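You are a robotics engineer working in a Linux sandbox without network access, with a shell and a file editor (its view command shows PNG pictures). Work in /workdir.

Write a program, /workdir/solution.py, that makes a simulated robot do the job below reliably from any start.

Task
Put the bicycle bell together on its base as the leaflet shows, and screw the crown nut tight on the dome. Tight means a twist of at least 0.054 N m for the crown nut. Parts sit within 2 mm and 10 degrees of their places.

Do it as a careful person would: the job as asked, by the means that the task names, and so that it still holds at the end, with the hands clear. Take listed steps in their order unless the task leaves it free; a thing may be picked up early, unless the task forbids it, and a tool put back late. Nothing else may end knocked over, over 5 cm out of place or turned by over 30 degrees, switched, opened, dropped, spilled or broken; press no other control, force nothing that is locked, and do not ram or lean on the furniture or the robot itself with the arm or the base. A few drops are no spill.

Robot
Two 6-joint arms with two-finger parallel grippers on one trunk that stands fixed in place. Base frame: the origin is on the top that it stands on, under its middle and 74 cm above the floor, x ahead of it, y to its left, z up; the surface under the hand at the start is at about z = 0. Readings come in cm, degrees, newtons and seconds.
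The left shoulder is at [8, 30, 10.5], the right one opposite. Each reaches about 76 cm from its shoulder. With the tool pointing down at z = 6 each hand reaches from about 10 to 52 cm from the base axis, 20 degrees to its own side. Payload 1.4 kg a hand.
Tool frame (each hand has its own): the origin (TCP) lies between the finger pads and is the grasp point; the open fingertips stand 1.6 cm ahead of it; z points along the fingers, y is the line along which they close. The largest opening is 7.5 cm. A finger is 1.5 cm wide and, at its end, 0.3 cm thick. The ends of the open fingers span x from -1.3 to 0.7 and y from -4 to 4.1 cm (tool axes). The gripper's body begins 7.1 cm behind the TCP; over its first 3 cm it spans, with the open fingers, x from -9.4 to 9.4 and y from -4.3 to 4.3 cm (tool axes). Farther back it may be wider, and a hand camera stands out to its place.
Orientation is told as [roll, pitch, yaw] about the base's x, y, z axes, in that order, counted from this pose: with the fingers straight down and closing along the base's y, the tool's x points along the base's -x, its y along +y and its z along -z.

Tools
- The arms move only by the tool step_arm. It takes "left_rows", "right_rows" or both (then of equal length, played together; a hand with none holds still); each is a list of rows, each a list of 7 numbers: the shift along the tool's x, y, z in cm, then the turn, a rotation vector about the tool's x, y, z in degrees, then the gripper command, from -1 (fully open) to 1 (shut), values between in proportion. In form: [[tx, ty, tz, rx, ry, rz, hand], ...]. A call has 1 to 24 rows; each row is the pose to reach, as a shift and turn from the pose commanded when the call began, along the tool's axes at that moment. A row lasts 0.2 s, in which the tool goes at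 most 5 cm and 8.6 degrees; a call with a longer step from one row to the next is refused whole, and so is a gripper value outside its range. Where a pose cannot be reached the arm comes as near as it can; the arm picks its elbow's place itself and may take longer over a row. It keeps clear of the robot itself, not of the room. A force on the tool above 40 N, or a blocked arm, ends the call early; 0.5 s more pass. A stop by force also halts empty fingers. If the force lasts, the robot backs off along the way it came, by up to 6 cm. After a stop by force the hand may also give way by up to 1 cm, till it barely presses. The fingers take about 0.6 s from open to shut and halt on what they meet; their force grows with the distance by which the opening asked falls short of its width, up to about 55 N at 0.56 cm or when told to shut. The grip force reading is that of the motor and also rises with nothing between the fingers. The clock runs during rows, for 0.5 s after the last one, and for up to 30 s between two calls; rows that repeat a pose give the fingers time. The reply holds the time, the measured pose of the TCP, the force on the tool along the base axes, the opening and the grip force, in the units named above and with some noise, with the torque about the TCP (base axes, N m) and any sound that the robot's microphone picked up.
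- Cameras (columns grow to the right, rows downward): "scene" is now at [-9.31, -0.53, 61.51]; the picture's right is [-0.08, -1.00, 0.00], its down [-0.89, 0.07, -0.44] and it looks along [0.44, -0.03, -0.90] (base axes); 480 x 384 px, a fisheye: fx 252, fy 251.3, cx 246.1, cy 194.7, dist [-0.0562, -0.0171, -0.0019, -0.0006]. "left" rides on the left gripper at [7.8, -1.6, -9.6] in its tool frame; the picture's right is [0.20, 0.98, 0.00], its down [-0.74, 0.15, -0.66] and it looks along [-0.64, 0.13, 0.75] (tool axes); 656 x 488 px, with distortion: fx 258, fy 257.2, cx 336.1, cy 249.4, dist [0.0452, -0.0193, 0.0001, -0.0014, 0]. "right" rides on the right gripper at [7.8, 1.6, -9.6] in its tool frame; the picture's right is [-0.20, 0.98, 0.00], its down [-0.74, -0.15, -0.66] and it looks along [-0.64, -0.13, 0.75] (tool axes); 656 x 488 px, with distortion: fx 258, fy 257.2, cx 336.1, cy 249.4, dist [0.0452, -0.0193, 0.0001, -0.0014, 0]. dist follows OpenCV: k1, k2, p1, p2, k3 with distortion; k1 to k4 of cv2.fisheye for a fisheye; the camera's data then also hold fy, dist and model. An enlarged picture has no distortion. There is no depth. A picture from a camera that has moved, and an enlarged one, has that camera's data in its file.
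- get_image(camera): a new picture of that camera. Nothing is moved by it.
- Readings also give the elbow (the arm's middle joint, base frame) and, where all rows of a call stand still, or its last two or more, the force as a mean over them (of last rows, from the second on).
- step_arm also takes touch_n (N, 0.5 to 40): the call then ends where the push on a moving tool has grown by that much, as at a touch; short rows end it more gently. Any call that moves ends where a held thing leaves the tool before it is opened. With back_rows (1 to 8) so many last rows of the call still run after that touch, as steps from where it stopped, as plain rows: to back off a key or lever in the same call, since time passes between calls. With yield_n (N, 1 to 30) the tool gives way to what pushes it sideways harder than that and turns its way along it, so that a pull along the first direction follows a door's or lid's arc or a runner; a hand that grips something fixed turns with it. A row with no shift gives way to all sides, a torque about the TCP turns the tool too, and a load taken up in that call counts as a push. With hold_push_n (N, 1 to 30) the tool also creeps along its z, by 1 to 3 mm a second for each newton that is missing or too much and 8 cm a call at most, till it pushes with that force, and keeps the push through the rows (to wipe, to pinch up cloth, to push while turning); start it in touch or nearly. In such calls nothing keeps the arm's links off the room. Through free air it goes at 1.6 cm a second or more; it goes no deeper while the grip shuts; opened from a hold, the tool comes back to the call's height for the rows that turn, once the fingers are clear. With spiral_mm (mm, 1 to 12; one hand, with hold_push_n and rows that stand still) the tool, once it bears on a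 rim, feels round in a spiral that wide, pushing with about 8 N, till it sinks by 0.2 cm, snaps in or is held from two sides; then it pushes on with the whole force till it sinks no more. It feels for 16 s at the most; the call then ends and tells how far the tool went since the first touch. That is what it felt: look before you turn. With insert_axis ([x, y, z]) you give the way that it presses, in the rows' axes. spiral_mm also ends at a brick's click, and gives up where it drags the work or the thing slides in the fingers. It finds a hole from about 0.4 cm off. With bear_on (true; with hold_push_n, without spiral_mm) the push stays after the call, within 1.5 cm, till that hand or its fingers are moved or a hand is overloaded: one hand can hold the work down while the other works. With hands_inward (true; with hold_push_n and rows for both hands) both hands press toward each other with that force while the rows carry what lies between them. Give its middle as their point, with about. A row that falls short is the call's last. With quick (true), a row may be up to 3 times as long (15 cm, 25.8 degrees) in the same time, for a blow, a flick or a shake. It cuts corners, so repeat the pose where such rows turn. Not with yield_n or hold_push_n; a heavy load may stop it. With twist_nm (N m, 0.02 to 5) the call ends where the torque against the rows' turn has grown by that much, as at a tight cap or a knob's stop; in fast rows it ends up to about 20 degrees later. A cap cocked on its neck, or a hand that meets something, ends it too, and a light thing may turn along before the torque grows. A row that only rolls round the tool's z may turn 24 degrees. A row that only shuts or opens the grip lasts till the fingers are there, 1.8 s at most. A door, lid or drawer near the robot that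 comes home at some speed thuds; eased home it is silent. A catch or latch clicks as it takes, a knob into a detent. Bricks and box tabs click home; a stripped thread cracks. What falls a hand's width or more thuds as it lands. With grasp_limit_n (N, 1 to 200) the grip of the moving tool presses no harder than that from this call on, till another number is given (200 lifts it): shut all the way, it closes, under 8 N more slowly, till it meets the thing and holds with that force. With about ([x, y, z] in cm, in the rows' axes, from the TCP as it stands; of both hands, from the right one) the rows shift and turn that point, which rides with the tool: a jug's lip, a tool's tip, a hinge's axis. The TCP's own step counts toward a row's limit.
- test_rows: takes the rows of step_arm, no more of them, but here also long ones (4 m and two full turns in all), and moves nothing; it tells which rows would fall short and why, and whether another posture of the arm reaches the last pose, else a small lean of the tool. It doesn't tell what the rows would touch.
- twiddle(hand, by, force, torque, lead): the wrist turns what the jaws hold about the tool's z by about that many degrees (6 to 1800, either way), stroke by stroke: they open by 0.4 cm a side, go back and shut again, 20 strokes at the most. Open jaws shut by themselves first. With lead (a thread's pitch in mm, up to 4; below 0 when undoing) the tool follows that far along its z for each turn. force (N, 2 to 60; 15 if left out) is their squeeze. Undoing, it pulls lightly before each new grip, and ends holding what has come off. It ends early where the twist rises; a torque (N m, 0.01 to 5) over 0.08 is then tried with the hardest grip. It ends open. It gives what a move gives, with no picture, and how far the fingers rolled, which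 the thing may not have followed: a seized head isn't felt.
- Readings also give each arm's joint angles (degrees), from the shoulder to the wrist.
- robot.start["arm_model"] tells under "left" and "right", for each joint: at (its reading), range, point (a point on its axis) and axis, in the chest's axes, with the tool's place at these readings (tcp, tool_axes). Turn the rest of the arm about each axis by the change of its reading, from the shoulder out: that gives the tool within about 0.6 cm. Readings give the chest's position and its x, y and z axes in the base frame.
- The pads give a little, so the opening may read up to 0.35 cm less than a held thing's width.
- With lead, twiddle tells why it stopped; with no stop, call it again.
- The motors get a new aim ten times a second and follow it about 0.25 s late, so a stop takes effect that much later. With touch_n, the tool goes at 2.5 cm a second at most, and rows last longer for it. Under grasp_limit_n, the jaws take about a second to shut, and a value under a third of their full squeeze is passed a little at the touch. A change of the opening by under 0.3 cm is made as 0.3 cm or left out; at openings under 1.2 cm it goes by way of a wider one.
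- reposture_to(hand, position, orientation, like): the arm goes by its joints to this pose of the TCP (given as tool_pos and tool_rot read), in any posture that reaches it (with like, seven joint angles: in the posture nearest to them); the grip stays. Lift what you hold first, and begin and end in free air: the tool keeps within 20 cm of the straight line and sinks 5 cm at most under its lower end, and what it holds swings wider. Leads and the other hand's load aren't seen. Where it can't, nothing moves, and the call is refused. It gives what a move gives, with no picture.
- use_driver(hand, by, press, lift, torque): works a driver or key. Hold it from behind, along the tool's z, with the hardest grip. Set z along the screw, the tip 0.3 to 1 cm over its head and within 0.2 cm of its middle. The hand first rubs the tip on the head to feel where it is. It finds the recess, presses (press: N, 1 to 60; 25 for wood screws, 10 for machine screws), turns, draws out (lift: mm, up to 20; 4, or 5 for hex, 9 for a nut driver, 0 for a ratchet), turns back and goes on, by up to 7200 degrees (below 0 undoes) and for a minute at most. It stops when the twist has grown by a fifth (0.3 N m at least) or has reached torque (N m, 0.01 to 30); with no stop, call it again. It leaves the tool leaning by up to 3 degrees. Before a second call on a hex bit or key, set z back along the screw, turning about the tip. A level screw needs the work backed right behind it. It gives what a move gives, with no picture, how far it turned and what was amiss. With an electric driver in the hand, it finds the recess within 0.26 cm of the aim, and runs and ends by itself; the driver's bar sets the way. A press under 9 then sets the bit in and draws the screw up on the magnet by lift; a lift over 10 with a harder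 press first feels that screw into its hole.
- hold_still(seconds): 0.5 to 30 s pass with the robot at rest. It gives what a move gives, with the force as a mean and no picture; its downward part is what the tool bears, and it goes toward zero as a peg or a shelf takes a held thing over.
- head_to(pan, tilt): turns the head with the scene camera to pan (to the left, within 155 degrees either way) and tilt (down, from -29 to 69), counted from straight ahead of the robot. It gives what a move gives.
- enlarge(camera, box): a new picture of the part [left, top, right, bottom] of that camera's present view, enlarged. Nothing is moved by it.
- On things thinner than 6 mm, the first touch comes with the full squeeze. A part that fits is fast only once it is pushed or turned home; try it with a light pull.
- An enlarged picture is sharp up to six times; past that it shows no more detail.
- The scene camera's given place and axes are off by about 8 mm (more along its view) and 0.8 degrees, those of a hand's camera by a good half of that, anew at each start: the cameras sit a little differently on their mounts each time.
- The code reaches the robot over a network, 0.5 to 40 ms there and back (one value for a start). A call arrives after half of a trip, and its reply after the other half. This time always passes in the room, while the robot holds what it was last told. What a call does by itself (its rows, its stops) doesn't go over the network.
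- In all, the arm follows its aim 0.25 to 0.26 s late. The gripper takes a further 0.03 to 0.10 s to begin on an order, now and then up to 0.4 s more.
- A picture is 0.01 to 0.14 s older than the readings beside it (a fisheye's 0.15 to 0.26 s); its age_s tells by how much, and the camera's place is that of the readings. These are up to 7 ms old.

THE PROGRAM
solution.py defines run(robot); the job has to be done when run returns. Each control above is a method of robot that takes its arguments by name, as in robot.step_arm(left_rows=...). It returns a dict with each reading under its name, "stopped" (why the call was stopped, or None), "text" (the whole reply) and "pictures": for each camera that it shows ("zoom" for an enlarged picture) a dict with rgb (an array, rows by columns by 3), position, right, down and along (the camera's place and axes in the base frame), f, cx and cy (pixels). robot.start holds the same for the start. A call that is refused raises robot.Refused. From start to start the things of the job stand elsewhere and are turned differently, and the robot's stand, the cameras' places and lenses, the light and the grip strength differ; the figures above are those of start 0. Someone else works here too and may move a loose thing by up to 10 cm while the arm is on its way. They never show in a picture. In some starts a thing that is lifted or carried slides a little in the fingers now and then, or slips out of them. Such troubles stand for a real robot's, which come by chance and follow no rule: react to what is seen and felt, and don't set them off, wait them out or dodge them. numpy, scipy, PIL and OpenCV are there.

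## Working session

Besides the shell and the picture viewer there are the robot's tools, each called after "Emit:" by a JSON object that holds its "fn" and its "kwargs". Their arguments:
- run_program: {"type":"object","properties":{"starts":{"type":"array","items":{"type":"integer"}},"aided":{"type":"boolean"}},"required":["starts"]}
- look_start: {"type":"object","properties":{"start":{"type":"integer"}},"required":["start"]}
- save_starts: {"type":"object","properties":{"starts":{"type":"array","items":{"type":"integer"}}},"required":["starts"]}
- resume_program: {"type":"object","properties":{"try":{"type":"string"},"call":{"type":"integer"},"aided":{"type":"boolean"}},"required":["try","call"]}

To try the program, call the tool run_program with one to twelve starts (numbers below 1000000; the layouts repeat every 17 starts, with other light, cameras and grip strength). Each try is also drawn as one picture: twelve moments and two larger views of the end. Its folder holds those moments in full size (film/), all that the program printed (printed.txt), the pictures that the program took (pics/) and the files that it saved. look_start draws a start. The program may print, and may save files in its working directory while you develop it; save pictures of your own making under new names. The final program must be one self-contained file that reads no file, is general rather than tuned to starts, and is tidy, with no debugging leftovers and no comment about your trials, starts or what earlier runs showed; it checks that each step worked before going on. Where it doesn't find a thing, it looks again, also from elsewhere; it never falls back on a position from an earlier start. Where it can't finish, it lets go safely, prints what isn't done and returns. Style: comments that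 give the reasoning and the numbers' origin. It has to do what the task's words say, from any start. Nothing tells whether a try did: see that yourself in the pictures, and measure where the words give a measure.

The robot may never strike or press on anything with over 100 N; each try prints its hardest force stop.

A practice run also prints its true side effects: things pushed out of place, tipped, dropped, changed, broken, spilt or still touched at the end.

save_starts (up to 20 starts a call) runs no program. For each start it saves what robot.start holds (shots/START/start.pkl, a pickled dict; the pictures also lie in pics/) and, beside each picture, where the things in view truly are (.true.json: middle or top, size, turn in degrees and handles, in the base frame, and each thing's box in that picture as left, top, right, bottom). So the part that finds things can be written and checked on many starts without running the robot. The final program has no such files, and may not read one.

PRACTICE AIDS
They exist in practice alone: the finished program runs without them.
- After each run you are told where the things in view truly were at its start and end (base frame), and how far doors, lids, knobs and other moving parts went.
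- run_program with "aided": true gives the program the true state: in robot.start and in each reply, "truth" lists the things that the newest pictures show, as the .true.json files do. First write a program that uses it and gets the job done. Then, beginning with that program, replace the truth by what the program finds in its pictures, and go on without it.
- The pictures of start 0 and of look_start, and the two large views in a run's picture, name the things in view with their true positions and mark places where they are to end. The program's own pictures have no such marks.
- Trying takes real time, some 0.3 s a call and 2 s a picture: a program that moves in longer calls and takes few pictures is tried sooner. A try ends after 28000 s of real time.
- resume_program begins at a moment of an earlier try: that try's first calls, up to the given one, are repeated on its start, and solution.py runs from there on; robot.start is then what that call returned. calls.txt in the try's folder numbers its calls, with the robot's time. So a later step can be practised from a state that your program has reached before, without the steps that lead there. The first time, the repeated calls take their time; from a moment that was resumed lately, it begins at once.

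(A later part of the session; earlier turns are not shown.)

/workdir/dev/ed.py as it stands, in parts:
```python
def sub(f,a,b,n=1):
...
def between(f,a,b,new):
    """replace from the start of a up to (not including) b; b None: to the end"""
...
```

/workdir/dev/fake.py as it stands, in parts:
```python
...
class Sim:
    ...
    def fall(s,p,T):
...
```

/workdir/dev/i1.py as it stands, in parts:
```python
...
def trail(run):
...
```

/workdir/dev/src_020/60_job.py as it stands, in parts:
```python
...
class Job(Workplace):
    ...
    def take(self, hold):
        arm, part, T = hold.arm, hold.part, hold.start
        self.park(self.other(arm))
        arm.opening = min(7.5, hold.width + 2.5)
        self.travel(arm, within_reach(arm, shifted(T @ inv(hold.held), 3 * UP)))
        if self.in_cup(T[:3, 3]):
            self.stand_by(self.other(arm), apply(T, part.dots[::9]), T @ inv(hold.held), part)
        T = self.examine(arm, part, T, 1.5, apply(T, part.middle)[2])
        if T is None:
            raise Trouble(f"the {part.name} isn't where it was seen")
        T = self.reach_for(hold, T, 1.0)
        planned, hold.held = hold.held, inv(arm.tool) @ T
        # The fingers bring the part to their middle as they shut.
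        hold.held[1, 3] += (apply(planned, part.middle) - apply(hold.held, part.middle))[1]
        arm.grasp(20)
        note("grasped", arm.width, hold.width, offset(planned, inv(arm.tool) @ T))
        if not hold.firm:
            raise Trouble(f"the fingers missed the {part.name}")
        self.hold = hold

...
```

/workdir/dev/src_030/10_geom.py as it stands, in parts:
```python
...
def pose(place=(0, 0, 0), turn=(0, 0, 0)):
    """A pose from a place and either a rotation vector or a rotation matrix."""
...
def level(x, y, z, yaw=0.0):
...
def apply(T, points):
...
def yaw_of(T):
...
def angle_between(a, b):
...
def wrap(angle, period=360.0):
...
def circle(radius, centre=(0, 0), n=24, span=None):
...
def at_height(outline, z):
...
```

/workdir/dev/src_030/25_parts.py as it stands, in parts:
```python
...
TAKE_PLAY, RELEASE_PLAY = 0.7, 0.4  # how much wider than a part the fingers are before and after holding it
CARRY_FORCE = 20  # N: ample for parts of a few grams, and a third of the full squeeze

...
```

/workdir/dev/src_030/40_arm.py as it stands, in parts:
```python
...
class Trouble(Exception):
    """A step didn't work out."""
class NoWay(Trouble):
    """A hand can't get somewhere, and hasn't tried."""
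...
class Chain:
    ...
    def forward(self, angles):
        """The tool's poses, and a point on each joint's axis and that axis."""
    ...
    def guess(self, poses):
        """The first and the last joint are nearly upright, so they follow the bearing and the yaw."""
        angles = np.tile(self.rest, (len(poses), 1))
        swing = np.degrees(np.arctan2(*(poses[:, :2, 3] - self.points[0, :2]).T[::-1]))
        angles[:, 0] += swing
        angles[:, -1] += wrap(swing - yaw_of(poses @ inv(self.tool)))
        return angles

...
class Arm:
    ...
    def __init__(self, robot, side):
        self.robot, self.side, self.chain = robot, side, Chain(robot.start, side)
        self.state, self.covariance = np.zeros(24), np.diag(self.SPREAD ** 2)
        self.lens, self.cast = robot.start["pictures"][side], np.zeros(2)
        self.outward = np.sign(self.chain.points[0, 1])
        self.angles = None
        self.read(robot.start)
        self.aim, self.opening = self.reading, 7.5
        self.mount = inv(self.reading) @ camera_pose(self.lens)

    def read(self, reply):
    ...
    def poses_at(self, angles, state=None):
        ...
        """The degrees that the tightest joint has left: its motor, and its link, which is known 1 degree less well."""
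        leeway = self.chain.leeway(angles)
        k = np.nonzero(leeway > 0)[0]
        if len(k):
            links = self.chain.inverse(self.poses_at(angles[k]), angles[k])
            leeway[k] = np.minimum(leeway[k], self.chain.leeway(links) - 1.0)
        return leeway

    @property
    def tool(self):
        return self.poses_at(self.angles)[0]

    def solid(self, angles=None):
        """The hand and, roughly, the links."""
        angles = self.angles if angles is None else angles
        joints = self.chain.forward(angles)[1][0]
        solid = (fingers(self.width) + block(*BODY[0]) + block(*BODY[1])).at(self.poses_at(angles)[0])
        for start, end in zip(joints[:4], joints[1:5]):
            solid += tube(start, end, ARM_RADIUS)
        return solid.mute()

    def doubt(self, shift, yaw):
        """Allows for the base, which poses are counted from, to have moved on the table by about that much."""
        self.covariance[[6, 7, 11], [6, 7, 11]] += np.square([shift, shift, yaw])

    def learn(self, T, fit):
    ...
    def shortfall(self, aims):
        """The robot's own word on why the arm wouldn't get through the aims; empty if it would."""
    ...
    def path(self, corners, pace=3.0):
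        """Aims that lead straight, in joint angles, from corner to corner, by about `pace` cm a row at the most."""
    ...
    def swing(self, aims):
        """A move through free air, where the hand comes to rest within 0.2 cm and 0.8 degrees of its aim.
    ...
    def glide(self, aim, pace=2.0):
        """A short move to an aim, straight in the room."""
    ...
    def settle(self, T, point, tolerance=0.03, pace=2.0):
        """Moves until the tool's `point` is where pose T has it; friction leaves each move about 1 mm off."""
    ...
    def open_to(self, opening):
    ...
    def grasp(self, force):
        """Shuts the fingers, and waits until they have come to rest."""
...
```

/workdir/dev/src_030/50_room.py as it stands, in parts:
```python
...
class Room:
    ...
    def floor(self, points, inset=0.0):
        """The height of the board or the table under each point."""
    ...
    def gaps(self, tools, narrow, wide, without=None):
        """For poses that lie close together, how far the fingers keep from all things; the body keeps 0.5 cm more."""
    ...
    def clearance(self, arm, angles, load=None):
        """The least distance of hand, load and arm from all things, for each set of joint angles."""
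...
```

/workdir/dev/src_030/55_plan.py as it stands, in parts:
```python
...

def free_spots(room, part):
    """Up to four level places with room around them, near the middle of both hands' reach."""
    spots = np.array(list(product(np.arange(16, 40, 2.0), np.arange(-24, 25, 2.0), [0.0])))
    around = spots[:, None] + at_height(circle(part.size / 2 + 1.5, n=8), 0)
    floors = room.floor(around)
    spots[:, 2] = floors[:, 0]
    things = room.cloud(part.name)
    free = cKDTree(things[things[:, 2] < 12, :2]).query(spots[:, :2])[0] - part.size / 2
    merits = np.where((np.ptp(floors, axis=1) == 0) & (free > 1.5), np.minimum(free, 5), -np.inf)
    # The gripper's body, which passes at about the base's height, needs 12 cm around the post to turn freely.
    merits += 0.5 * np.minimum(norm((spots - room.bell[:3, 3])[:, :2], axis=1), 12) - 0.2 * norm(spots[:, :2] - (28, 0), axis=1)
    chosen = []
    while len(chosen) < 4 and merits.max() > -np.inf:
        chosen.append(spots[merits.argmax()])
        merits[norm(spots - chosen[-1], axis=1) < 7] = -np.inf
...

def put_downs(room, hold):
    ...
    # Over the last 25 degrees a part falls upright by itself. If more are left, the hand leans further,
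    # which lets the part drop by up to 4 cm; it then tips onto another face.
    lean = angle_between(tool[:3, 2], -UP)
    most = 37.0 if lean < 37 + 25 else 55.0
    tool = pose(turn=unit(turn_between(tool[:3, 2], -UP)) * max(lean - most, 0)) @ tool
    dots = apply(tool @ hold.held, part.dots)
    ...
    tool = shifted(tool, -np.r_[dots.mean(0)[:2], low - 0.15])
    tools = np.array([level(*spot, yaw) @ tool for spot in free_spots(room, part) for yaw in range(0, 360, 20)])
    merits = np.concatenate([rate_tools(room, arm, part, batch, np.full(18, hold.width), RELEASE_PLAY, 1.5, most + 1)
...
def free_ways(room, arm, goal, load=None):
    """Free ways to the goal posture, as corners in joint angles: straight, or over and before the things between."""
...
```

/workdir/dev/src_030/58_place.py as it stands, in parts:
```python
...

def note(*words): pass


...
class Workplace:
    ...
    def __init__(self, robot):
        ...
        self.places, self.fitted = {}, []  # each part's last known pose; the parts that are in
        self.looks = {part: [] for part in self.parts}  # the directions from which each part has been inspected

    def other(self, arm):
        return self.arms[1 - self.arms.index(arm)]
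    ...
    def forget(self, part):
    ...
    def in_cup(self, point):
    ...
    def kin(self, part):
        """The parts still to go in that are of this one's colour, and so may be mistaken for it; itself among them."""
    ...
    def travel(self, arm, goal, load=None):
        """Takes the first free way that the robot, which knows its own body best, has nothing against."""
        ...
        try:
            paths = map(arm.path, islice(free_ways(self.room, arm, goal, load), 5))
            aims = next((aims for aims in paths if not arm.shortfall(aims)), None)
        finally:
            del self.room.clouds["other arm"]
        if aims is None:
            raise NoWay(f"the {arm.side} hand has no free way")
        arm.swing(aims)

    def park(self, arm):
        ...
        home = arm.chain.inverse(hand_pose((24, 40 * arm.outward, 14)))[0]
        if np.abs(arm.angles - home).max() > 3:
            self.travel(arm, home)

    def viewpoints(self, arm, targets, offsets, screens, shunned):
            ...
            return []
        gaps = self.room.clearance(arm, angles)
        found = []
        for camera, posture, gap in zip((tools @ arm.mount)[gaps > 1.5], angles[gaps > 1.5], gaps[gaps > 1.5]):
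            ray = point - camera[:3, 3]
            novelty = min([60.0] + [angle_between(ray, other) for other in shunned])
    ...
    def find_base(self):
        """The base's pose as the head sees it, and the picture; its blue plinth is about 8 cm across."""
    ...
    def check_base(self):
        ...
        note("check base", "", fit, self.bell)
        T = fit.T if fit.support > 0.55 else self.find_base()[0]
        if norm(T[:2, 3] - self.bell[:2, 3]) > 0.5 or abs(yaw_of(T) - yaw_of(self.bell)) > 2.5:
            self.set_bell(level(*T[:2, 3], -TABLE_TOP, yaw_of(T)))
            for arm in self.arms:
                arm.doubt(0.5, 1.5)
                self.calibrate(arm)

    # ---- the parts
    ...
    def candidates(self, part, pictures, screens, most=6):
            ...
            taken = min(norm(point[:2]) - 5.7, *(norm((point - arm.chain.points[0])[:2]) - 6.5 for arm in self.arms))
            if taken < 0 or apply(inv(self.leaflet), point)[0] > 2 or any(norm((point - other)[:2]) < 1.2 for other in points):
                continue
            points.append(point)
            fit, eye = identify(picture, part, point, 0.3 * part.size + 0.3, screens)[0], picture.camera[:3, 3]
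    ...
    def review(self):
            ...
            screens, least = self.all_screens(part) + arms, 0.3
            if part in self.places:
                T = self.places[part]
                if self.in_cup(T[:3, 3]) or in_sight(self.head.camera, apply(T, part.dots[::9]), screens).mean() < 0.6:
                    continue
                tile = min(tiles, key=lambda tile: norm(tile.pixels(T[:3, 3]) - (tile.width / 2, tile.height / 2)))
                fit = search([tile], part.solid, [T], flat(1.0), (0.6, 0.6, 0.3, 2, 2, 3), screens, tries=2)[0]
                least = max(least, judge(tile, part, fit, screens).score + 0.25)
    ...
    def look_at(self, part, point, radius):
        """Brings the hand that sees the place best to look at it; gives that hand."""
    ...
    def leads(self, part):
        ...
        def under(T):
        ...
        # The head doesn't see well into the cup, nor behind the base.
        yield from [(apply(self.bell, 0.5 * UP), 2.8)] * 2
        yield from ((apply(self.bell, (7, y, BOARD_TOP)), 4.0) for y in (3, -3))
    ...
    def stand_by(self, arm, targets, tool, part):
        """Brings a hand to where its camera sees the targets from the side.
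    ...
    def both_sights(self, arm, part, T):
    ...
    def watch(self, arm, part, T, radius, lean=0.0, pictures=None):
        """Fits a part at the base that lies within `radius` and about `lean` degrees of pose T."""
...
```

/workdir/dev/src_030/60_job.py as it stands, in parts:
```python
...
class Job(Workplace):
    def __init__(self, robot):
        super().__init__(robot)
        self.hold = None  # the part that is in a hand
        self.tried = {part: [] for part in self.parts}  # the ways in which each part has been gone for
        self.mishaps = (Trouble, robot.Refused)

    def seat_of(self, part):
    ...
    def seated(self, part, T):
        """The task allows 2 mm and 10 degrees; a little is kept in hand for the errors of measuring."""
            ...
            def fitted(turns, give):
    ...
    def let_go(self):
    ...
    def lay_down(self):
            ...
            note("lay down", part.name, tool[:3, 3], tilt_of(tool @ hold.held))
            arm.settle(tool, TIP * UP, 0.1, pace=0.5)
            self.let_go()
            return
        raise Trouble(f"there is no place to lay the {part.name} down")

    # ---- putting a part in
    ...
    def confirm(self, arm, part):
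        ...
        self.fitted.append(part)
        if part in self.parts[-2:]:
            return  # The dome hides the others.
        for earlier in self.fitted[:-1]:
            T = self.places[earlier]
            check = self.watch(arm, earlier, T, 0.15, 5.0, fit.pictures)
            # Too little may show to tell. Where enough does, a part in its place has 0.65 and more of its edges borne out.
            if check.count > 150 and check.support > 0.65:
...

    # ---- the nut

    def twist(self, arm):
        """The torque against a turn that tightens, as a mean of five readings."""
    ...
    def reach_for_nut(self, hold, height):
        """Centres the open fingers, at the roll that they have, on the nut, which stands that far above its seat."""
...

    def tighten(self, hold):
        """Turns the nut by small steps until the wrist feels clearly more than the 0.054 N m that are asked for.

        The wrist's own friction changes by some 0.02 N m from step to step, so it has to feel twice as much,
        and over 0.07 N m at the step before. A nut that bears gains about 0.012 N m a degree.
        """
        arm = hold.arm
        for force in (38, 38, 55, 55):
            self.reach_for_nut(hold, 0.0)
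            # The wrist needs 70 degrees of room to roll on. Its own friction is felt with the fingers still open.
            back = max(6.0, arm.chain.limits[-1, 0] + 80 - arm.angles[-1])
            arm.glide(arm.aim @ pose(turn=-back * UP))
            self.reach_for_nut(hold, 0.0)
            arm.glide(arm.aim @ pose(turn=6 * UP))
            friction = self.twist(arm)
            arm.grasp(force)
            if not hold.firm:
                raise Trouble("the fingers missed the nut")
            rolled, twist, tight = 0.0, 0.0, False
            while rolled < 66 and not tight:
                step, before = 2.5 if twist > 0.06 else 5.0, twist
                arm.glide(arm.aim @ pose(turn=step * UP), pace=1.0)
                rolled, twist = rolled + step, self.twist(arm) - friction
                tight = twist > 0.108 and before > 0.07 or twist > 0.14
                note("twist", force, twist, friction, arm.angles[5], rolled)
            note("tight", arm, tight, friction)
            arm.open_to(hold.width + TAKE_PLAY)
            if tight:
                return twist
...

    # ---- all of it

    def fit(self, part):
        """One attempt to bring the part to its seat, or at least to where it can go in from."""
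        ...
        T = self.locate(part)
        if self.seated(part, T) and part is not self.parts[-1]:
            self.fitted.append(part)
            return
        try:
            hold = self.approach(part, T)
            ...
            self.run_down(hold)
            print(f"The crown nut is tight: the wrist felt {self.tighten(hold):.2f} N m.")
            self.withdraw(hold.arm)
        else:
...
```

```bash
cd /workdir; cat > /tmp/e.py <<'E'
exec(open('/workdir/dev/ed.py').read())
# --- arm
sub('40_arm.py',"""        angles[:, 0] += swing
        angles[:, -1] += wrap(swing - yaw_of(poses @ inv(self.tool)))
""","""        angles[:, 0] += swing * np.sign(self.axes[0, 2])
        angles[:, -1] += wrap(yaw_of(poses @ inv(self.tool)) - swing) * np.sign(self.axes[-1, 2])
""")
sub('40_arm.py',"""        self.angles = None
        self.read(robot.start)""","""        self.angles, self.trail = None, []  # the trail holds the postures by which the arm has left its home
        self.read(robot.start)""")
sub('40_arm.py',"""    @property
    def tool(self):
        return self.poses_at(self.angles)[0]
""","""    @property
    def tool(self):
        return self.poses_at(self.angles)[0]

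    @property
    def roll_left(self):
        \"\"\"The degrees that the wrist can still roll on about the tool's z.\"\"\"
        sense = np.sign(self.chain.axes[-1] @ self.chain.tool[:3, 2])
        return (sense * (self.chain.limits[-1] - self.angles[-1])).max()
""")
# --- plan
sub('55_plan.py',"""def free_spots(room, part):
    \"\"\"Up to four level places with room around them, near the middle of both hands' reach.\"\"\"
    spots = np.array(list(product(np.arange(16, 40, 2.0), np.arange(-24, 25, 2.0), [0.0])))
""","""def free_spots(room, part, arm):
    \"\"\"Up to four level places with room around them, near the middle of both hands' reach.\"\"\"
    spots = np.array(list(product(np.arange(16, 40, 2.0), np.arange(-24, 25, 2.0), [0.0])))
    # Within some 15 cm of either shoulder, the hand would meet its own arm.
    spots = spots[norm(np.abs(spots[:, :2]) - np.abs(arm.chain.points[0, :2]), axis=1) > 17]
""")
sub('55_plan.py',"free_spots(room, part) for yaw","free_spots(room, part, arm) for yaw")
sub('55_plan.py',"""    # which lets the part drop by up to 4 cm; it then tips onto another face.
    lean = angle_between(tool[:3, 2], -UP)
    most = 37.0 if lean < 37 + 25 else 55.0
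""","""    # which lets the part drop by up to 4 cm; it then tips onto another face. The dome has no face on its
    # side, and rights itself only from under 67 degrees, so for it the hand lies nearly level.
    lean = angle_between(tool[:3, 2], -UP)
    has_side = any(abs(rest[2]) < 0.5 for rest in part.rests)
    most = 37.0 if lean < 37 + 25 else 55.0 if has_side else 90.0
""")
# --- place
sub('58_place.py',"""        self.looks = {part: [] for part in self.parts}  # the directions from which each part has been inspected
""","""        self.looks = {part: [] for part in self.parts}  # the directions from which each part has been inspected
        self.falls = {}  # where a part was when it left the fingers, until it has been found again
""")
sub('58_place.py',"""            paths = map(arm.path, islice(free_ways(self.room, arm, goal, load), 5))
            aims = next((aims for aims in paths if not arm.shortfall(aims)), None)
        finally:
            del self.room.clouds["other arm"]
        if aims is None:
            raise NoWay(f"the {arm.side} hand has no free way")
        arm.swing(aims)
""","""            ways = islice(free_ways(self.room, arm, goal, load), 5)
            way = next((way for way in ways if not arm.shortfall(arm.path(way))), None)
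        finally:
            del self.room.clouds["other arm"]
        if way is None:
            raise NoWay(f"the {arm.side} hand has no free way")
        arm.trail += [arm.angles, *way[:-1]]
        arm.swing(arm.path(way))
""")
sub('58_place.py',"""        if np.abs(arm.angles - home).max() > 3:
            self.travel(arm, home)
""","""        while np.abs(arm.angles - home).max() > 3:
            try:
                self.travel(arm, home)
                break
            except NoWay:
                # The way by which it came was free, so it goes back a stretch of that.
                aims = arm.trail and arm.path([arm.trail.pop()])
                note("RETRACE", arm.side, len(aims))
                if not aims or arm.shortfall(aims):
                    raise
                arm.swing(aims)
        arm.trail.clear()
""")
sub('58_place.py',"""        gaps = self.room.clearance(arm, angles)
        found = []
""","""        gaps = self.room.clearance(arm, angles)
        gaps[np.abs(arm.chain.forward(angles)[1][..., 1]).max(1) > ELBOW_ROOM + 2] = 0
        found = []
""")
sub('58_place.py',"""def note(*words): pass
""","""# Furniture may stand beside the table, so nothing is sought further to the side than the parked arms reach.
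ELBOW_ROOM = 47.0


def note(*words): pass
""")
sub('58_place.py',"""        T = fit.T if fit.support > 0.55 else self.find_base()[0]
        if norm(T[:2, 3] - self.bell[:2, 3]) > 0.5 or abs(yaw_of(T) - yaw_of(self.bell)) > 2.5:
""","""        try:
            T = fit.T if fit.support > 0.55 else self.find_base()[0]
        except Trouble:
            return  # A dome that has dropped onto the post hides it; the hands' cameras will tell.
        # The head tells the base's place to 0.3 cm and 0.3 degrees.
        if norm(T[:2, 3] - self.bell[:2, 3]) > 0.5 or abs(yaw_of(T) - yaw_of(self.bell)) > 0.9:
""")
sub('58_place.py',"""            if taken < 0 or apply(inv(self.leaflet), point)[0] > 2 or any(norm((point - other)[:2]) < 1.2 for other in points):
                continue
""","""            depth, aside, _ = apply(inv(self.leaflet), point)
            beyond = abs(point[1]) > ELBOW_ROOM or depth > (2 if abs(aside) < 21 else 12)
            if taken < 0 or beyond or any(norm((point - other)[:2]) < 1.2 for other in points):
                continue
""")
sub('58_place.py',"""        if part in self.places:
            yield under(self.places[part])
            self.forget(part)
        # It may have been taken for another of its colour.
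        yield from [under(self.places[other]) for other in self.kin(part) if other in self.places]
""","""        cup, fall = (apply(self.bell, 0.5 * UP), 2.8), self.falls.pop(part, None)
        # The cup comes first: a ring that has dropped onto its pin must not get its twin put on top of it.
        if fall is not None and self.in_cup(fall):
            yield cup
        if part in self.places:
            yield under(self.places[part])
            self.forget(part)
        if fall is not None and not self.in_cup(fall):
            yield np.r_[fall[:2], self.room.floor(fall)], 4.0
        # It may have been taken for another of its colour.
        yield from [under(self.places[other]) for other in self.kin(part) if other in self.places]
""")
sub('58_place.py',"[(apply(self.bell, 0.5 * UP), 2.8)] * 2","[cup] * 2")
# --- job
sub('60_job.py',"""        self.mishaps = (Trouble, robot.Refused)
""","""        self.stirred = False  # whether a loose part has been in the cup since the fitted ones were last seen
        self.twist_felt = None  # on the nut, once it is tight
        self.mishaps = (Trouble, robot.Refused)
""")
sub('60_job.py',"""        if part in self.parts[-2:]:
            return  # The dome hides the others.
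        for earlier in self.fitted[:-1]:
            T = self.places[earlier]
            check = self.watch(arm, earlier, T, 0.15, 5.0, fit.pictures)
""","""        self.stirred = False
        # The dome hides the others.
        if part not in self.parts[-2:]:
            self.recheck(arm, self.fitted[:-1], fit.pictures)

    def recheck(self, arm, parts, pictures):
        \"\"\"Strikes those of the parts off the list that the pictures no longer show in their places.\"\"\"
        for earlier in parts:
            check = self.watch(arm, earlier, self.places[earlier], 0.15, 5.0, pictures)
""")
sub('60_job.py',"""    # ---- the nut
""","""    def look_over(self):
        \"\"\"Checks the fitted parts, which a loose one may have knocked or drawn off their pins.\"\"\"
        last, cup = self.fitted[-1], apply(self.bell, 0.5 * UP)
        arm = self.look_at(last, cup, 2.5)
        self.stand_by(self.other(arm), cup + at_height(circle(2.0, n=12), 0), arm.tool, last)
        self.recheck(arm, list(self.fitted), self.both_sights(arm, last, self.places[last]))

    # ---- the nut
""")
between('60_job.py',"    def tighten(self, hold):","    # ---- all of it","""    def tighten(self, hold):
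        \"\"\"Turns the nut on with the full squeeze until the wrist feels clearly more than the 0.054 N m that are asked for.

        A nut that bears stops within a degree. The fingers then slip over its knurls, so that the twist swells
        every 22 degrees, to 0.1 N m and more. The wrist's own friction wavers by 0.02 N m, so two steps count.
        \"\"\"
        arm = hold.arm
        for wanted in (0.09, 0.08, 0.07, 0.07):
            self.reach_for_nut(hold, 0.0)
            # The wrist needs room to roll on. Its own friction is felt with the fingers still open.
            arm.glide(arm.aim @ pose(turn=-max(6.0, 60 - arm.roll_left) * UP))
            self.reach_for_nut(hold, 0.0)
            arm.glide(arm.aim @ pose(turn=6 * UP))
            friction = self.twist(arm)
            arm.grasp(FULL_FORCE)
            if not hold.firm:
                raise Trouble("the fingers missed the nut")
            twists = [0.0]
            while len(twists) < 14 and np.mean(twists[-2:]) < wanted:
                arm.glide(arm.aim @ pose(turn=3 * UP), pace=1.0)
                twists.append(self.twist(arm) - friction)
                note("twist", wanted, twists[-1], friction, arm.angles[5], arm.width)
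            arm.open_to(hold.width + TAKE_PLAY)
            if np.mean(twists[-2:]) >= wanted:
                return np.mean(twists[-2:])
        raise Trouble("the nut doesn't come tight")

""")
sub('25_parts.py',"CARRY_FORCE = 20  # N: ample for parts of a few grams, and a third of the full squeeze","CARRY_FORCE, FULL_FORCE = 20, 55  # N: a third of the full squeeze is ample for parts of a few grams")
sub('60_job.py',"""        if self.seated(part, T) and part is not self.parts[-1]:
            self.fitted.append(part)
            return
""","""        if self.in_cup(T[:3, 3]):
            self.stirred = True
        elif self.stirred and self.fitted and part is not self.parts[-1]:
            self.stirred = False
            self.look_over()
            return
        if self.seated(part, T) and (part is not self.parts[-1] or self.twist_felt):
            self.fitted.append(part)
            return
""")
sub('60_job.py',"""            print(f"The crown nut is tight: the wrist felt {self.tighten(hold):.2f} N m.")
""","""            self.twist_felt = self.tighten(hold)
            print(f"The crown nut is tight: the wrist felt {self.twist_felt:.2f} N m.")
""")
sub('60_job.py',"""                self.hold = None
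                self.forget(hold.part)
""","""                self.hold, self.falls[hold.part] = None, apply(hold.place, hold.part.middle)
                self.stirred |= self.in_cup(self.falls[hold.part])
                self.forget(hold.part)
""")
sub('60_job.py',"""            arm.settle(tool, TIP * UP, 0.1, pace=0.5)
            self.let_go()
""","""            arm.settle(tool, TIP * UP, 0.1, pace=0.5)
            if norm((tool - hold.tool)[:3, 3]) > 2:
                self.tried[part].clear()
            self.let_go()
""")
E
python3 /tmp/e.py && dev/build.sh x3; cat dev/fake.py | head -150
```

```text
2684 solution.py
# a crude stand-in for the simulator, to shake out logic and planning faults
exec(open('/workdir/dev/env.py').read())
def render(items,cam,f,c,size,rng):
    w,h=size; V=inv(cam); zb=np.full(w*h,0.,np.float32); ids=np.full(w*h,-1); tri=np.concatenate([t for t,_ in items]); col=np.concatenate([np.broadcast_to(k,(len(t),3)) for t,k in items])
    n=unit(np.cross(tri[:,1]-tri[:,0],tri[:,2]-tri[:,0])); col=col*(.55+.5*np.clip(n@unit(np.array([-.4,.3,.85])),-.3,1))[:,None]
    t=apply(V,tri); keep=((np.cross(t[:,1],t[:,2])*t[:,0]).sum(1)<-1e-9)&(t[...,2].min(1)>1); t,col=t[keep],col[keep]
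    p=(t[...,:2]/t[...,2:]*f+c); lo=np.maximum(np.ceil(p.min(1)),0).astype(int); hi=np.minimum(np.floor(p.max(1)),(w-1,h-1)).astype(int); ok=(hi>=lo).all(1); t,col,p,lo,hi=[a[ok] for a in(t,col,p,lo,hi)]
    # scanlines
    rows=hi[:,1]-lo[:,1]+1; k=np.repeat(np.arange(len(t)),rows); y=lo[k,1]+np.arange(len(k))-np.repeat(np.cumsum(rows)-rows,rows)
    a=p[k]; b=np.roll(a,-1,1); dy=b[...,1]-a[...,1]; s=(y[:,None]-a[...,1])/np.where(np.abs(dy)<1e-9,1e-9,dy); x=a[...,0]+s*(b[...,0]-a[...,0]); v=(s>=0)&(s<=1)
    x0=np.maximum(np.ceil(np.where(v,x,1e9).min(1)),0); x1=np.minimum(np.floor(np.where(v,x,-1e9).max(1)),w-1); m=x1>=x0; k,y,x0,x1=k[m],y[m],x0[m].astype(int),x1[m].astype(int)
    cnt=x1-x0+1; j=np.repeat(np.arange(len(k)),cnt); X=x0[j]+np.arange(len(j))-np.repeat(np.cumsum(cnt)-cnt,cnt); K=k[j]; Y=y[j]
    N=np.cross(t[:,1]-t[:,0],t[:,2]-t[:,0]); N/=(N*t[:,0]).sum(1)[:,None]; iz=(N[K,0]*(X-c[0])/f+N[K,1]*(Y-c[1])/f+N[K,2]).astype(np.float32); I=Y*w+X
    np.maximum.at(zb,I,iz); m=iz>=zb[I]; ids[I[m]]=K[m]
    im=np.r_[col,[[105,80,62]]][ids].reshape(h,w,3).astype(np.float32)
    return np.clip(cv2.GaussianBlur(im,(0,0),.9)+rng.normal(0,2,(h,w,1)),0,255).astype(np.uint8)
COL=[(190,45,35),(35,33,30),(235,225,200),(60,90,170),(62,64,68),(215,170,50),(215,170,50),(175,185,200),(200,150,40)]
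def marks(solid):
    e=solid.ends[(solid.normals[:,0]==solid.normals[:,1]).all(1)]; nz=solid.normals[(solid.normals[:,0]==solid.normals[:,1]).all(1)][:,0,2]; out=[]
    for k in range(0,len(e),24):
        r=e[k:k+24]+UP*nz[k]*.004; t=np.concatenate([np.broadcast_to(r[:,0].mean(0),(24,1,3)),r],1); out.append(t if nz[k]>0 else t[:,::-1])
    return np.concatenate(out) if out else np.zeros((0,3,3))
class Sim:
    class Refused(Exception): pass
    def __init__(s,st,seed=0,slips=(),backlash=0.,moves=()):
        s.start=pickle.load(open(f'/workdir/shots/{st}/start.pkl','rb')); s.rng=np.random.default_rng(seed); s.parts=kit(); s.calls=0; s.slips=dict(slips); s.moves=dict(moves); s.backlash=backlash
        TR={}
        for d in SURVEY:
            if int(d.split('start')[1])%17==st: TR.update(pickle.load(open(d+'/survey.pkl','rb'))[1])
        for c in('scene','left','right'):
            for x in json.load(open(f'/workdir/shots/{st}/pics/000_{c}.true.json'))['things']: TR.setdefault(x['name'],x)
        b=TR['bell base']['centre']; s.W=level(b[0],b[1],7.1); s.room=Room(); s.room.board=s.room.bell=s.W; L=TR['bell leaflet']; s.L=level(*L['centre'][:2],0,L['yaw']+90)@level(-9.65,0,0)
        s.T=true_poses(TR,s.W)
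        for k,p in enumerate(s.parts):
            if s.T[k] is None: s.T[k]=s.W@level(7,1,-6.2,30); print('made up',p.name)
            if k in(1,4,7,8):
                if k==8 and st==13: s.T[k]=pose((43.5,8.2,.69),(0,90,0))
                s.T[k]=s.fall(p,s.T[k])
        s.A={}; s.held={}; s.marks=[marks(p.solid) for p in s.parts]; s.seated=set(); s.roll=0; s.worst={}
        for side in('left','right'):
            a=Arm(s,side); a.state=s.rng.normal(0,1,24)*a.SPREAD*.6*np.r_[np.ones(6),np.zeros(18)]; a.link=a.angles.copy(); a.mount=a.mount@pose(s.rng.normal(0,.2,3),s.rng.normal(0,.3,3)); s.A[side]=a
        s.herr=pose(s.rng.normal(0,.5,3),s.rng.normal(0,.45,3)); s.head=s.start['pictures']['scene']; s.log=print
        s.static={'base':apply(s.W,BASE.dots(.15)),'leaflet':apply(s.L,LEAFLET.dots(1.)),'mast':MAST.dots(1.)}
    def fall(s,p,T):
        c=apply(T,p.middle); T=swung(T,c,lean_of(p,T)); cm=apply(T,p.dots.mean(0))
        turns=np.array([(*t,0) for l in range(1,37,2) for t in circle(l,n=36)]+[(0,0,0)]); d=(apply(T,p.dots[::2])-cm)@Rotation.from_rotvec(-turns,degrees=True).as_matrix()
        hs=(s.room.bearer(d+cm)-d[...,2]).max(1); k=hs.argmin(); return shifted(swung(T,cm,turns[k]),UP*(hs[k]-cm[2]))
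    def tool(s,side): a=s.A[side]; return a.poses_at(a.link)[0]
    def reply(s,stopped=None,text=''):
        r=dict(stopped=stopped,text=text); s.calls+=1
        for side,a in s.A.items():
            r[side+'_tool_pos']=a.reading[:3,3].round(2); r[side+'_tool_rot']=Rotation.from_matrix(a.reading[:3,:3]@FINGERS_DOWN).as_euler('xyz',degrees=True).round(1)
            r[side+'_joint angles']=np.insert(a.angles,2,0).round(1); r[side+'_gripper_width']=a.width; r[side+'_ft_force']=np.zeros(3); r[side+'_ft_torque']=np.array([0,0,.15 if s.held.get(side,(0,))[0]==8 and 8 in s.seated else .02])
        for k in [k for k,(n,d) in s.moves.items() if s.calls>=n]:
            s.T[k]=s.fall(s.parts[k],shifted(s.T[k],s.moves.pop(k)[1])); s.log('SIM moved',k)
        return r
    def seat(s,k):
        J=type('J',(),dict(parts=s.parts,bell=s.W,places=dict(zip(s.parts,s.T))))(); return Job.seat_of(J,s.parts[k])
    def step_arm(s,left_rows=None,right_rows=None,**o):
        side='left' if left_rows else 'right'; rows=np.array(left_rows or right_rows); a=s.A[side]; base=a.aim; prev=base; assert len(rows)<=24
        for r in rows:
            T=base@pose(r[:3],r[3:6]); d=offset(prev,T); prev=T
            if norm(d[:3])>5 or norm(d[3:])>8.6: raise s.Refused(f'step too long {d}')
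        text=''
        for r in rows:
            T=base@pose(r[:3],r[3:6]); ang=a.chain.inverse(T,a.angles[None])[0]
            if a.chain.leeway(ang)<0: text='out of reach'; s.log('SIM out of reach',ang); break
            a.aim=T; a.angles=ang+s.rng.normal(0,.02,6); a.reading=a.chain.forward(a.angles)[0][0]; gap=np.r_[s.backlash,0,0,0,0,0]/2; a.link=np.clip(a.link,a.angles-gap,a.angles+gap)
            tool=s.tool(side); want=(1-r[6])*3.75
            if side in s.held:
                k,H=s.held[side]
                if not(k==8 and s.engaged8()): s.T[k]=tool@H
                if want>a.width+.1: del s.held[side]; s.release(k)
                elif k in s.slips and s.T[k][2,3]>6 and s.slips[k]:
                    how=s.slips[k].pop(0); p=s.parts[k]; del s.held[side]; a.width=0.; a.aim=a.reading
                    while True:
                        spot=apply(s.W,(s.rng.uniform(-14,8),s.rng.uniform(-20,20),-6))
                        if norm(spot-s.W[:3,3]+UP*6)>8 and all(norm(spot[:2]-X[:2,3])>5 for X in s.T): break
                    s.T[k]=s.fall(p,shifted(p.lying(p.rests[how%len(p.rests)],[s.rng.uniform(0,360)])[0],spot)) if how>=0 else s.W@level(0,0,.62)@level(.3,1.2,0,40)
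                    s.log('SIM slip',p.name,s.T[k][:3,3],tilt_of(s.T[k])); return s.reply('slipped','the thing left the hand')
            if side not in s.held:
                if want<a.width:
                    for k,p in enumerate(s.parts):
                        d=apply(inv(tool)@s.T[k],p.dots); m=(d[:,2]<TIP)&(d[:,0]<FRONT)&(d[:,0]>np.interp(d[:,2],FINGER[:,0],FINGER[:,1]))&(np.abs(d[:,1])<a.width/2+.05)&(d[:,2]>-3)
                        if m.sum()>2 and want<np.ptp(d[m,1]) and (k==8 or 8 not in s.seated) and (k==8 or not s.engaged8()):
                            y=(d[m,1].max()+d[m,1].min())/2; H=shifted(inv(tool)@s.T[k],(0,-y,0)); s.held[side]=(k,H); want=np.ptp(d[m,1])-.08
                            if k!=8: s.seated.discard(k)
                            break
                a.width=want
            things=dict(s.static,**{p.name:apply(T,p.dots[::2]) for k,(p,T) in enumerate(zip(s.parts,s.T)) if s.held.get(side,(-1,))[0]!=k}); o_=s.A['left' if side=='right' else 'right']
            things['other']=apply(s.tool(o_.side),BODYDOTS)
            for n,d in things.items():
                d=d[norm(d-tool[:3,3],axis=1)<23]; g=hand_gap(apply(inv(tool),d),a.width,a.width).min(initial=9)
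                if g<-.08 and g<s.worst.get((side,n,s.calls//8),0): s.worst[side,n,s.calls//8]=g
            g=s.room.headroom(tool[None],a.width)[0]
            if g<-.05: s.worst[side,'floor',s.calls//8]=g
        return s.reply(None,text)
    def test_rows(s,left_rows=None,right_rows=None):
        side='left' if left_rows else 'right'; rows=np.array(left_rows or right_rows); a=s.A[side]; assert len(rows)<=24
        ang=[a.angles]
        for r in rows: ang.append(a.chain.inverse(a.aim@pose(r[:3],r[3:6]),np.nan_to_num(ang[-1])[None])[0])
        ang=np.array(ang[1:]); bad=np.nonzero(a.chain.leeway(ang)<0)[0]
        return dict(text=f'rows {bad} would fall short: joint {ang[max(bad[0]-1,0)].round()} {ang[bad[0]].round()} {ang[-1].round()}' if len(bad) else 'all fine')
    def engaged8(s): d=offset(s.seat(8),s.T[8]); return norm(d[:2])<.15 and d[2]<.45
    def release(s,k):
        p=s.parts[k]; S=p.like(min([s.seat(j) for j in ((5,6) if k in(5,6) else (k,))],key=lambda X:norm(X[:3,3]-s.T[k][:3,3])),s.T[k]); m=apply(S,p.holes)-apply(s.T[k],p.holes)
        if k==8 and s.engaged8(): return
        if norm(m[:,:2],axis=1).max()<.12 and -m[:,2].min()<p.rise: s.T[k]=S@level(0,0,0,yaw_of(inv(S)@s.T[k])*(len(p.holes)==1)); s.seated.add(k); s.log('SIM seated',p.name,m.round(2).tolist(),'call',s.calls)
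        else:
            h=apply(s.T[k],p.dots)[:,2].min(); t=tilt_of(s.T[k]); s.T[k]=s.fall(p,s.T[k] if norm(m[0,:2])>6 else shifted(s.T[k],(-9,0,0))); s.log('SIM released',p.name,f'from {h-apply(s.T[k],p.dots)[:,2].min():.1f} tilt {t:.0f} -> {tilt_of(s.T[k]):.0f}')
    def twiddle(s,hand,by,**o):
        a=s.A[hand]; s.held.pop(hand,None); d=offset(s.seat(8),s.T[8]); z=max(0,d[2]-.14); s.T[8]=shifted(s.seat(8),UP*z); a.width=2.2; a.aim=a.reading
        if z==0: s.seated.add(8)
        return s.reply('twist' if z==0 else None,'fingers rolled: 720')
    def hold_still(s,seconds): return s.reply()
    def head_to(s,pan,tilt):
        R=rotmat((0,0,pan))@rotmat((0,tilt,0))@np.array([[0,0,1],[-1,0,0],[0,-1,0.]]); s.head=dict(s.head,position=np.array([-8.5,0,61.8]),right=R[:,0],down=R[:,1],along=R[:,2]); return s.reply()
    def get_image(s,camera): return dict(s.reply(),pictures={camera:s.head})
    def enlarge(s,camera,box):
        L=s.head if camera=='scene' else s.start['pictures'][camera]; cam=camera_pose(L)@s.herr if camera=='scene' else s.tool(camera)@s.A[camera].mount
        K=np.array([[L['f'],0,L['cx']],[0,L['fy'],L['cy']],[0,0,1.]]); l,t,r,b=box; pts=np.array([[[l,(t+b)/2],[r,(t+b)/2],[(l+r)/2,t],[(l+r)/2,b]]],float)
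        u=(cv2.fisheye.undistortPoints if camera=='scene' else cv2.undistortPoints)(pts,K,L['dist']).reshape(-1,2); size=(480,480) if camera=='scene' else (656,489)
        f=size[0]/(u[1,0]-u[0,0]); c=np.array(size)/2-f*np.array([u[:2,0].mean(),u[2:,1].mean()])
        bt=BASE.triangles; plinth=(bt[...,2].max(1)<-.5)&((bt[...,2].max(1)<-3.5)|((np.abs(np.abs(bt[...,1])-3.6).max(1)<.61)))
        items=[(apply(s.W,bt[plinth]),(55,80,115)),(apply(s.W,bt[~plinth]),(200,205,210)),(apply(s.W,BOARD.triangles[:24]),(190,150,103)),(apply(s.W,BOARD.triangles[24:]),(130,95,60)),(apply(s.L,LEAFLET.triangles),(240,220,190))]
        for p,T,k,m in zip(s.parts,s.T,COL,s.marks): items+=[(apply(T,p.solid.triangles),k),(apply(T,m),(15,12,10) if k[0]>70 else (120,120,120))]
        for side,a in s.A.items():
            items.append((apply(s.tool(side),fingers(a.width).triangles),(48,45,45)))
            if camera!=side: items.append((a.solid(a.link).triangles[len(fingers(1).triangles):],(60,58,58)))
        return dict(s.reply(),pictures={'zoom':dict(rgb=render(items,cam,f,c,size,s.rng),f=f,cx=c[0],cy=c[1])})
BODYDOTS=(block(*BODY[0])+block(*BODY[1])+fingers(7.5)).dots(1.5)
if __name__=='__main__':
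    import ast; st=int(sys.argv[1]); kw=ast.literal_eval(sys.argv[2]) if len(sys.argv)>2 else {}
    d=f'/workdir/fk/{st}{kw.pop("tag","")}'; os.system(f'rm -rf {d}; mkdir -p {d}'); os.chdir(d); exec(open('/workdir/dev/x3.py').read())
    ribs_show=lambda *a:1.
    S=Sim(st,**kw); S.log=lambda *a:(log(*a),print(*a) if 'seated' not in a[0] else 0); t0=time.time(); run(S)
    print(st,'seated',sorted(S.seated),'calls',S.calls,'time',round(time.time()-t0),'touch',[(k,round(float(v),2)) for k,v in S.worst.items()])
```

```bash
cd /workdir && ls && wc -l src/*.py solution.py && cat dev/build.sh && ls runs | tail -20
```

```text
__pycache__
dev
fk
fk_0.txt
fk_10.txt
fk_11.txt
fk_13.txt
fk_14.txt
fk_16.txt
fk_4.txt
fk_8.txt
mont.py
pics
runs
shots
solution.py
src
start0
v.png
   229 src/10_geom.py
   130 src/20_shapes.py
    97 src/25_parts.py
   282 src/30_vision.py
   183 src/35_find.py
   289 src/40_arm.py
   140 src/50_room.py
   235 src/55_plan.py
   546 src/58_place.py
   520 src/60_job.py
  2684 solution.py
  5335 total
#!/bin/bash
# dev/build.sh extra... : solution.py = src + extras
cd /workdir; cat src/*.py > solution.py; for f in "$@"; do echo >> solution.py; cat dev/$f.py >> solution.py; done; python3 -m py_compile solution.py && wc -l solution.py
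028_start180
028_start183
028_start190
029_start192
029_start196
029_start198
029_start200
030_start204
030_start205
030_start206
030_start207
030_start208
030_start209
030_start211
030_start212
030_start214
030_start216
030_start218
030_start220
031_start212
```

```bash
cd /workdir && (OMP_NUM_THREADS=1 timeout 560 python3 dev/fake.py 0 "{'seed':1}" > /tmp/f0.txt 2>&1 &) ; OMP_NUM_THREADS=1 timeout 560 python3 dev/fake.py 9 "{'seed':2,'slips':{7:[1],5:[-1]}}" > /tmp/f9.txt 2>&1; tail -15 /tmp/f0.txt; tail -15 /tmp/f9.txt
```

```text
The crown nut is tight: the wrist felt 0.13 N m.
The bell is put together.
0 seated [0, 1, 2, 3, 4, 5, 6, 7, 8] calls 584 time 230 touch []
SIM released lever spring from 0.5 tilt 0 -> 11
SIM slip first striker ring [28.3  -5.8   7.72] 0.0
At the second striker ring: the right hand stopped short (slipped).
At the second striker ring: the second striker ring isn't to be found.
At the second striker ring: the second striker ring isn't to be found.
Not done, as the second striker ring can't be put in. Not in place: second striker ring, bell dome, crown nut.
9 seated [0, 1, 2, 3, 4, 6] calls 618 time 401 touch [(('left', 'floor', 15), -0.36)]
```

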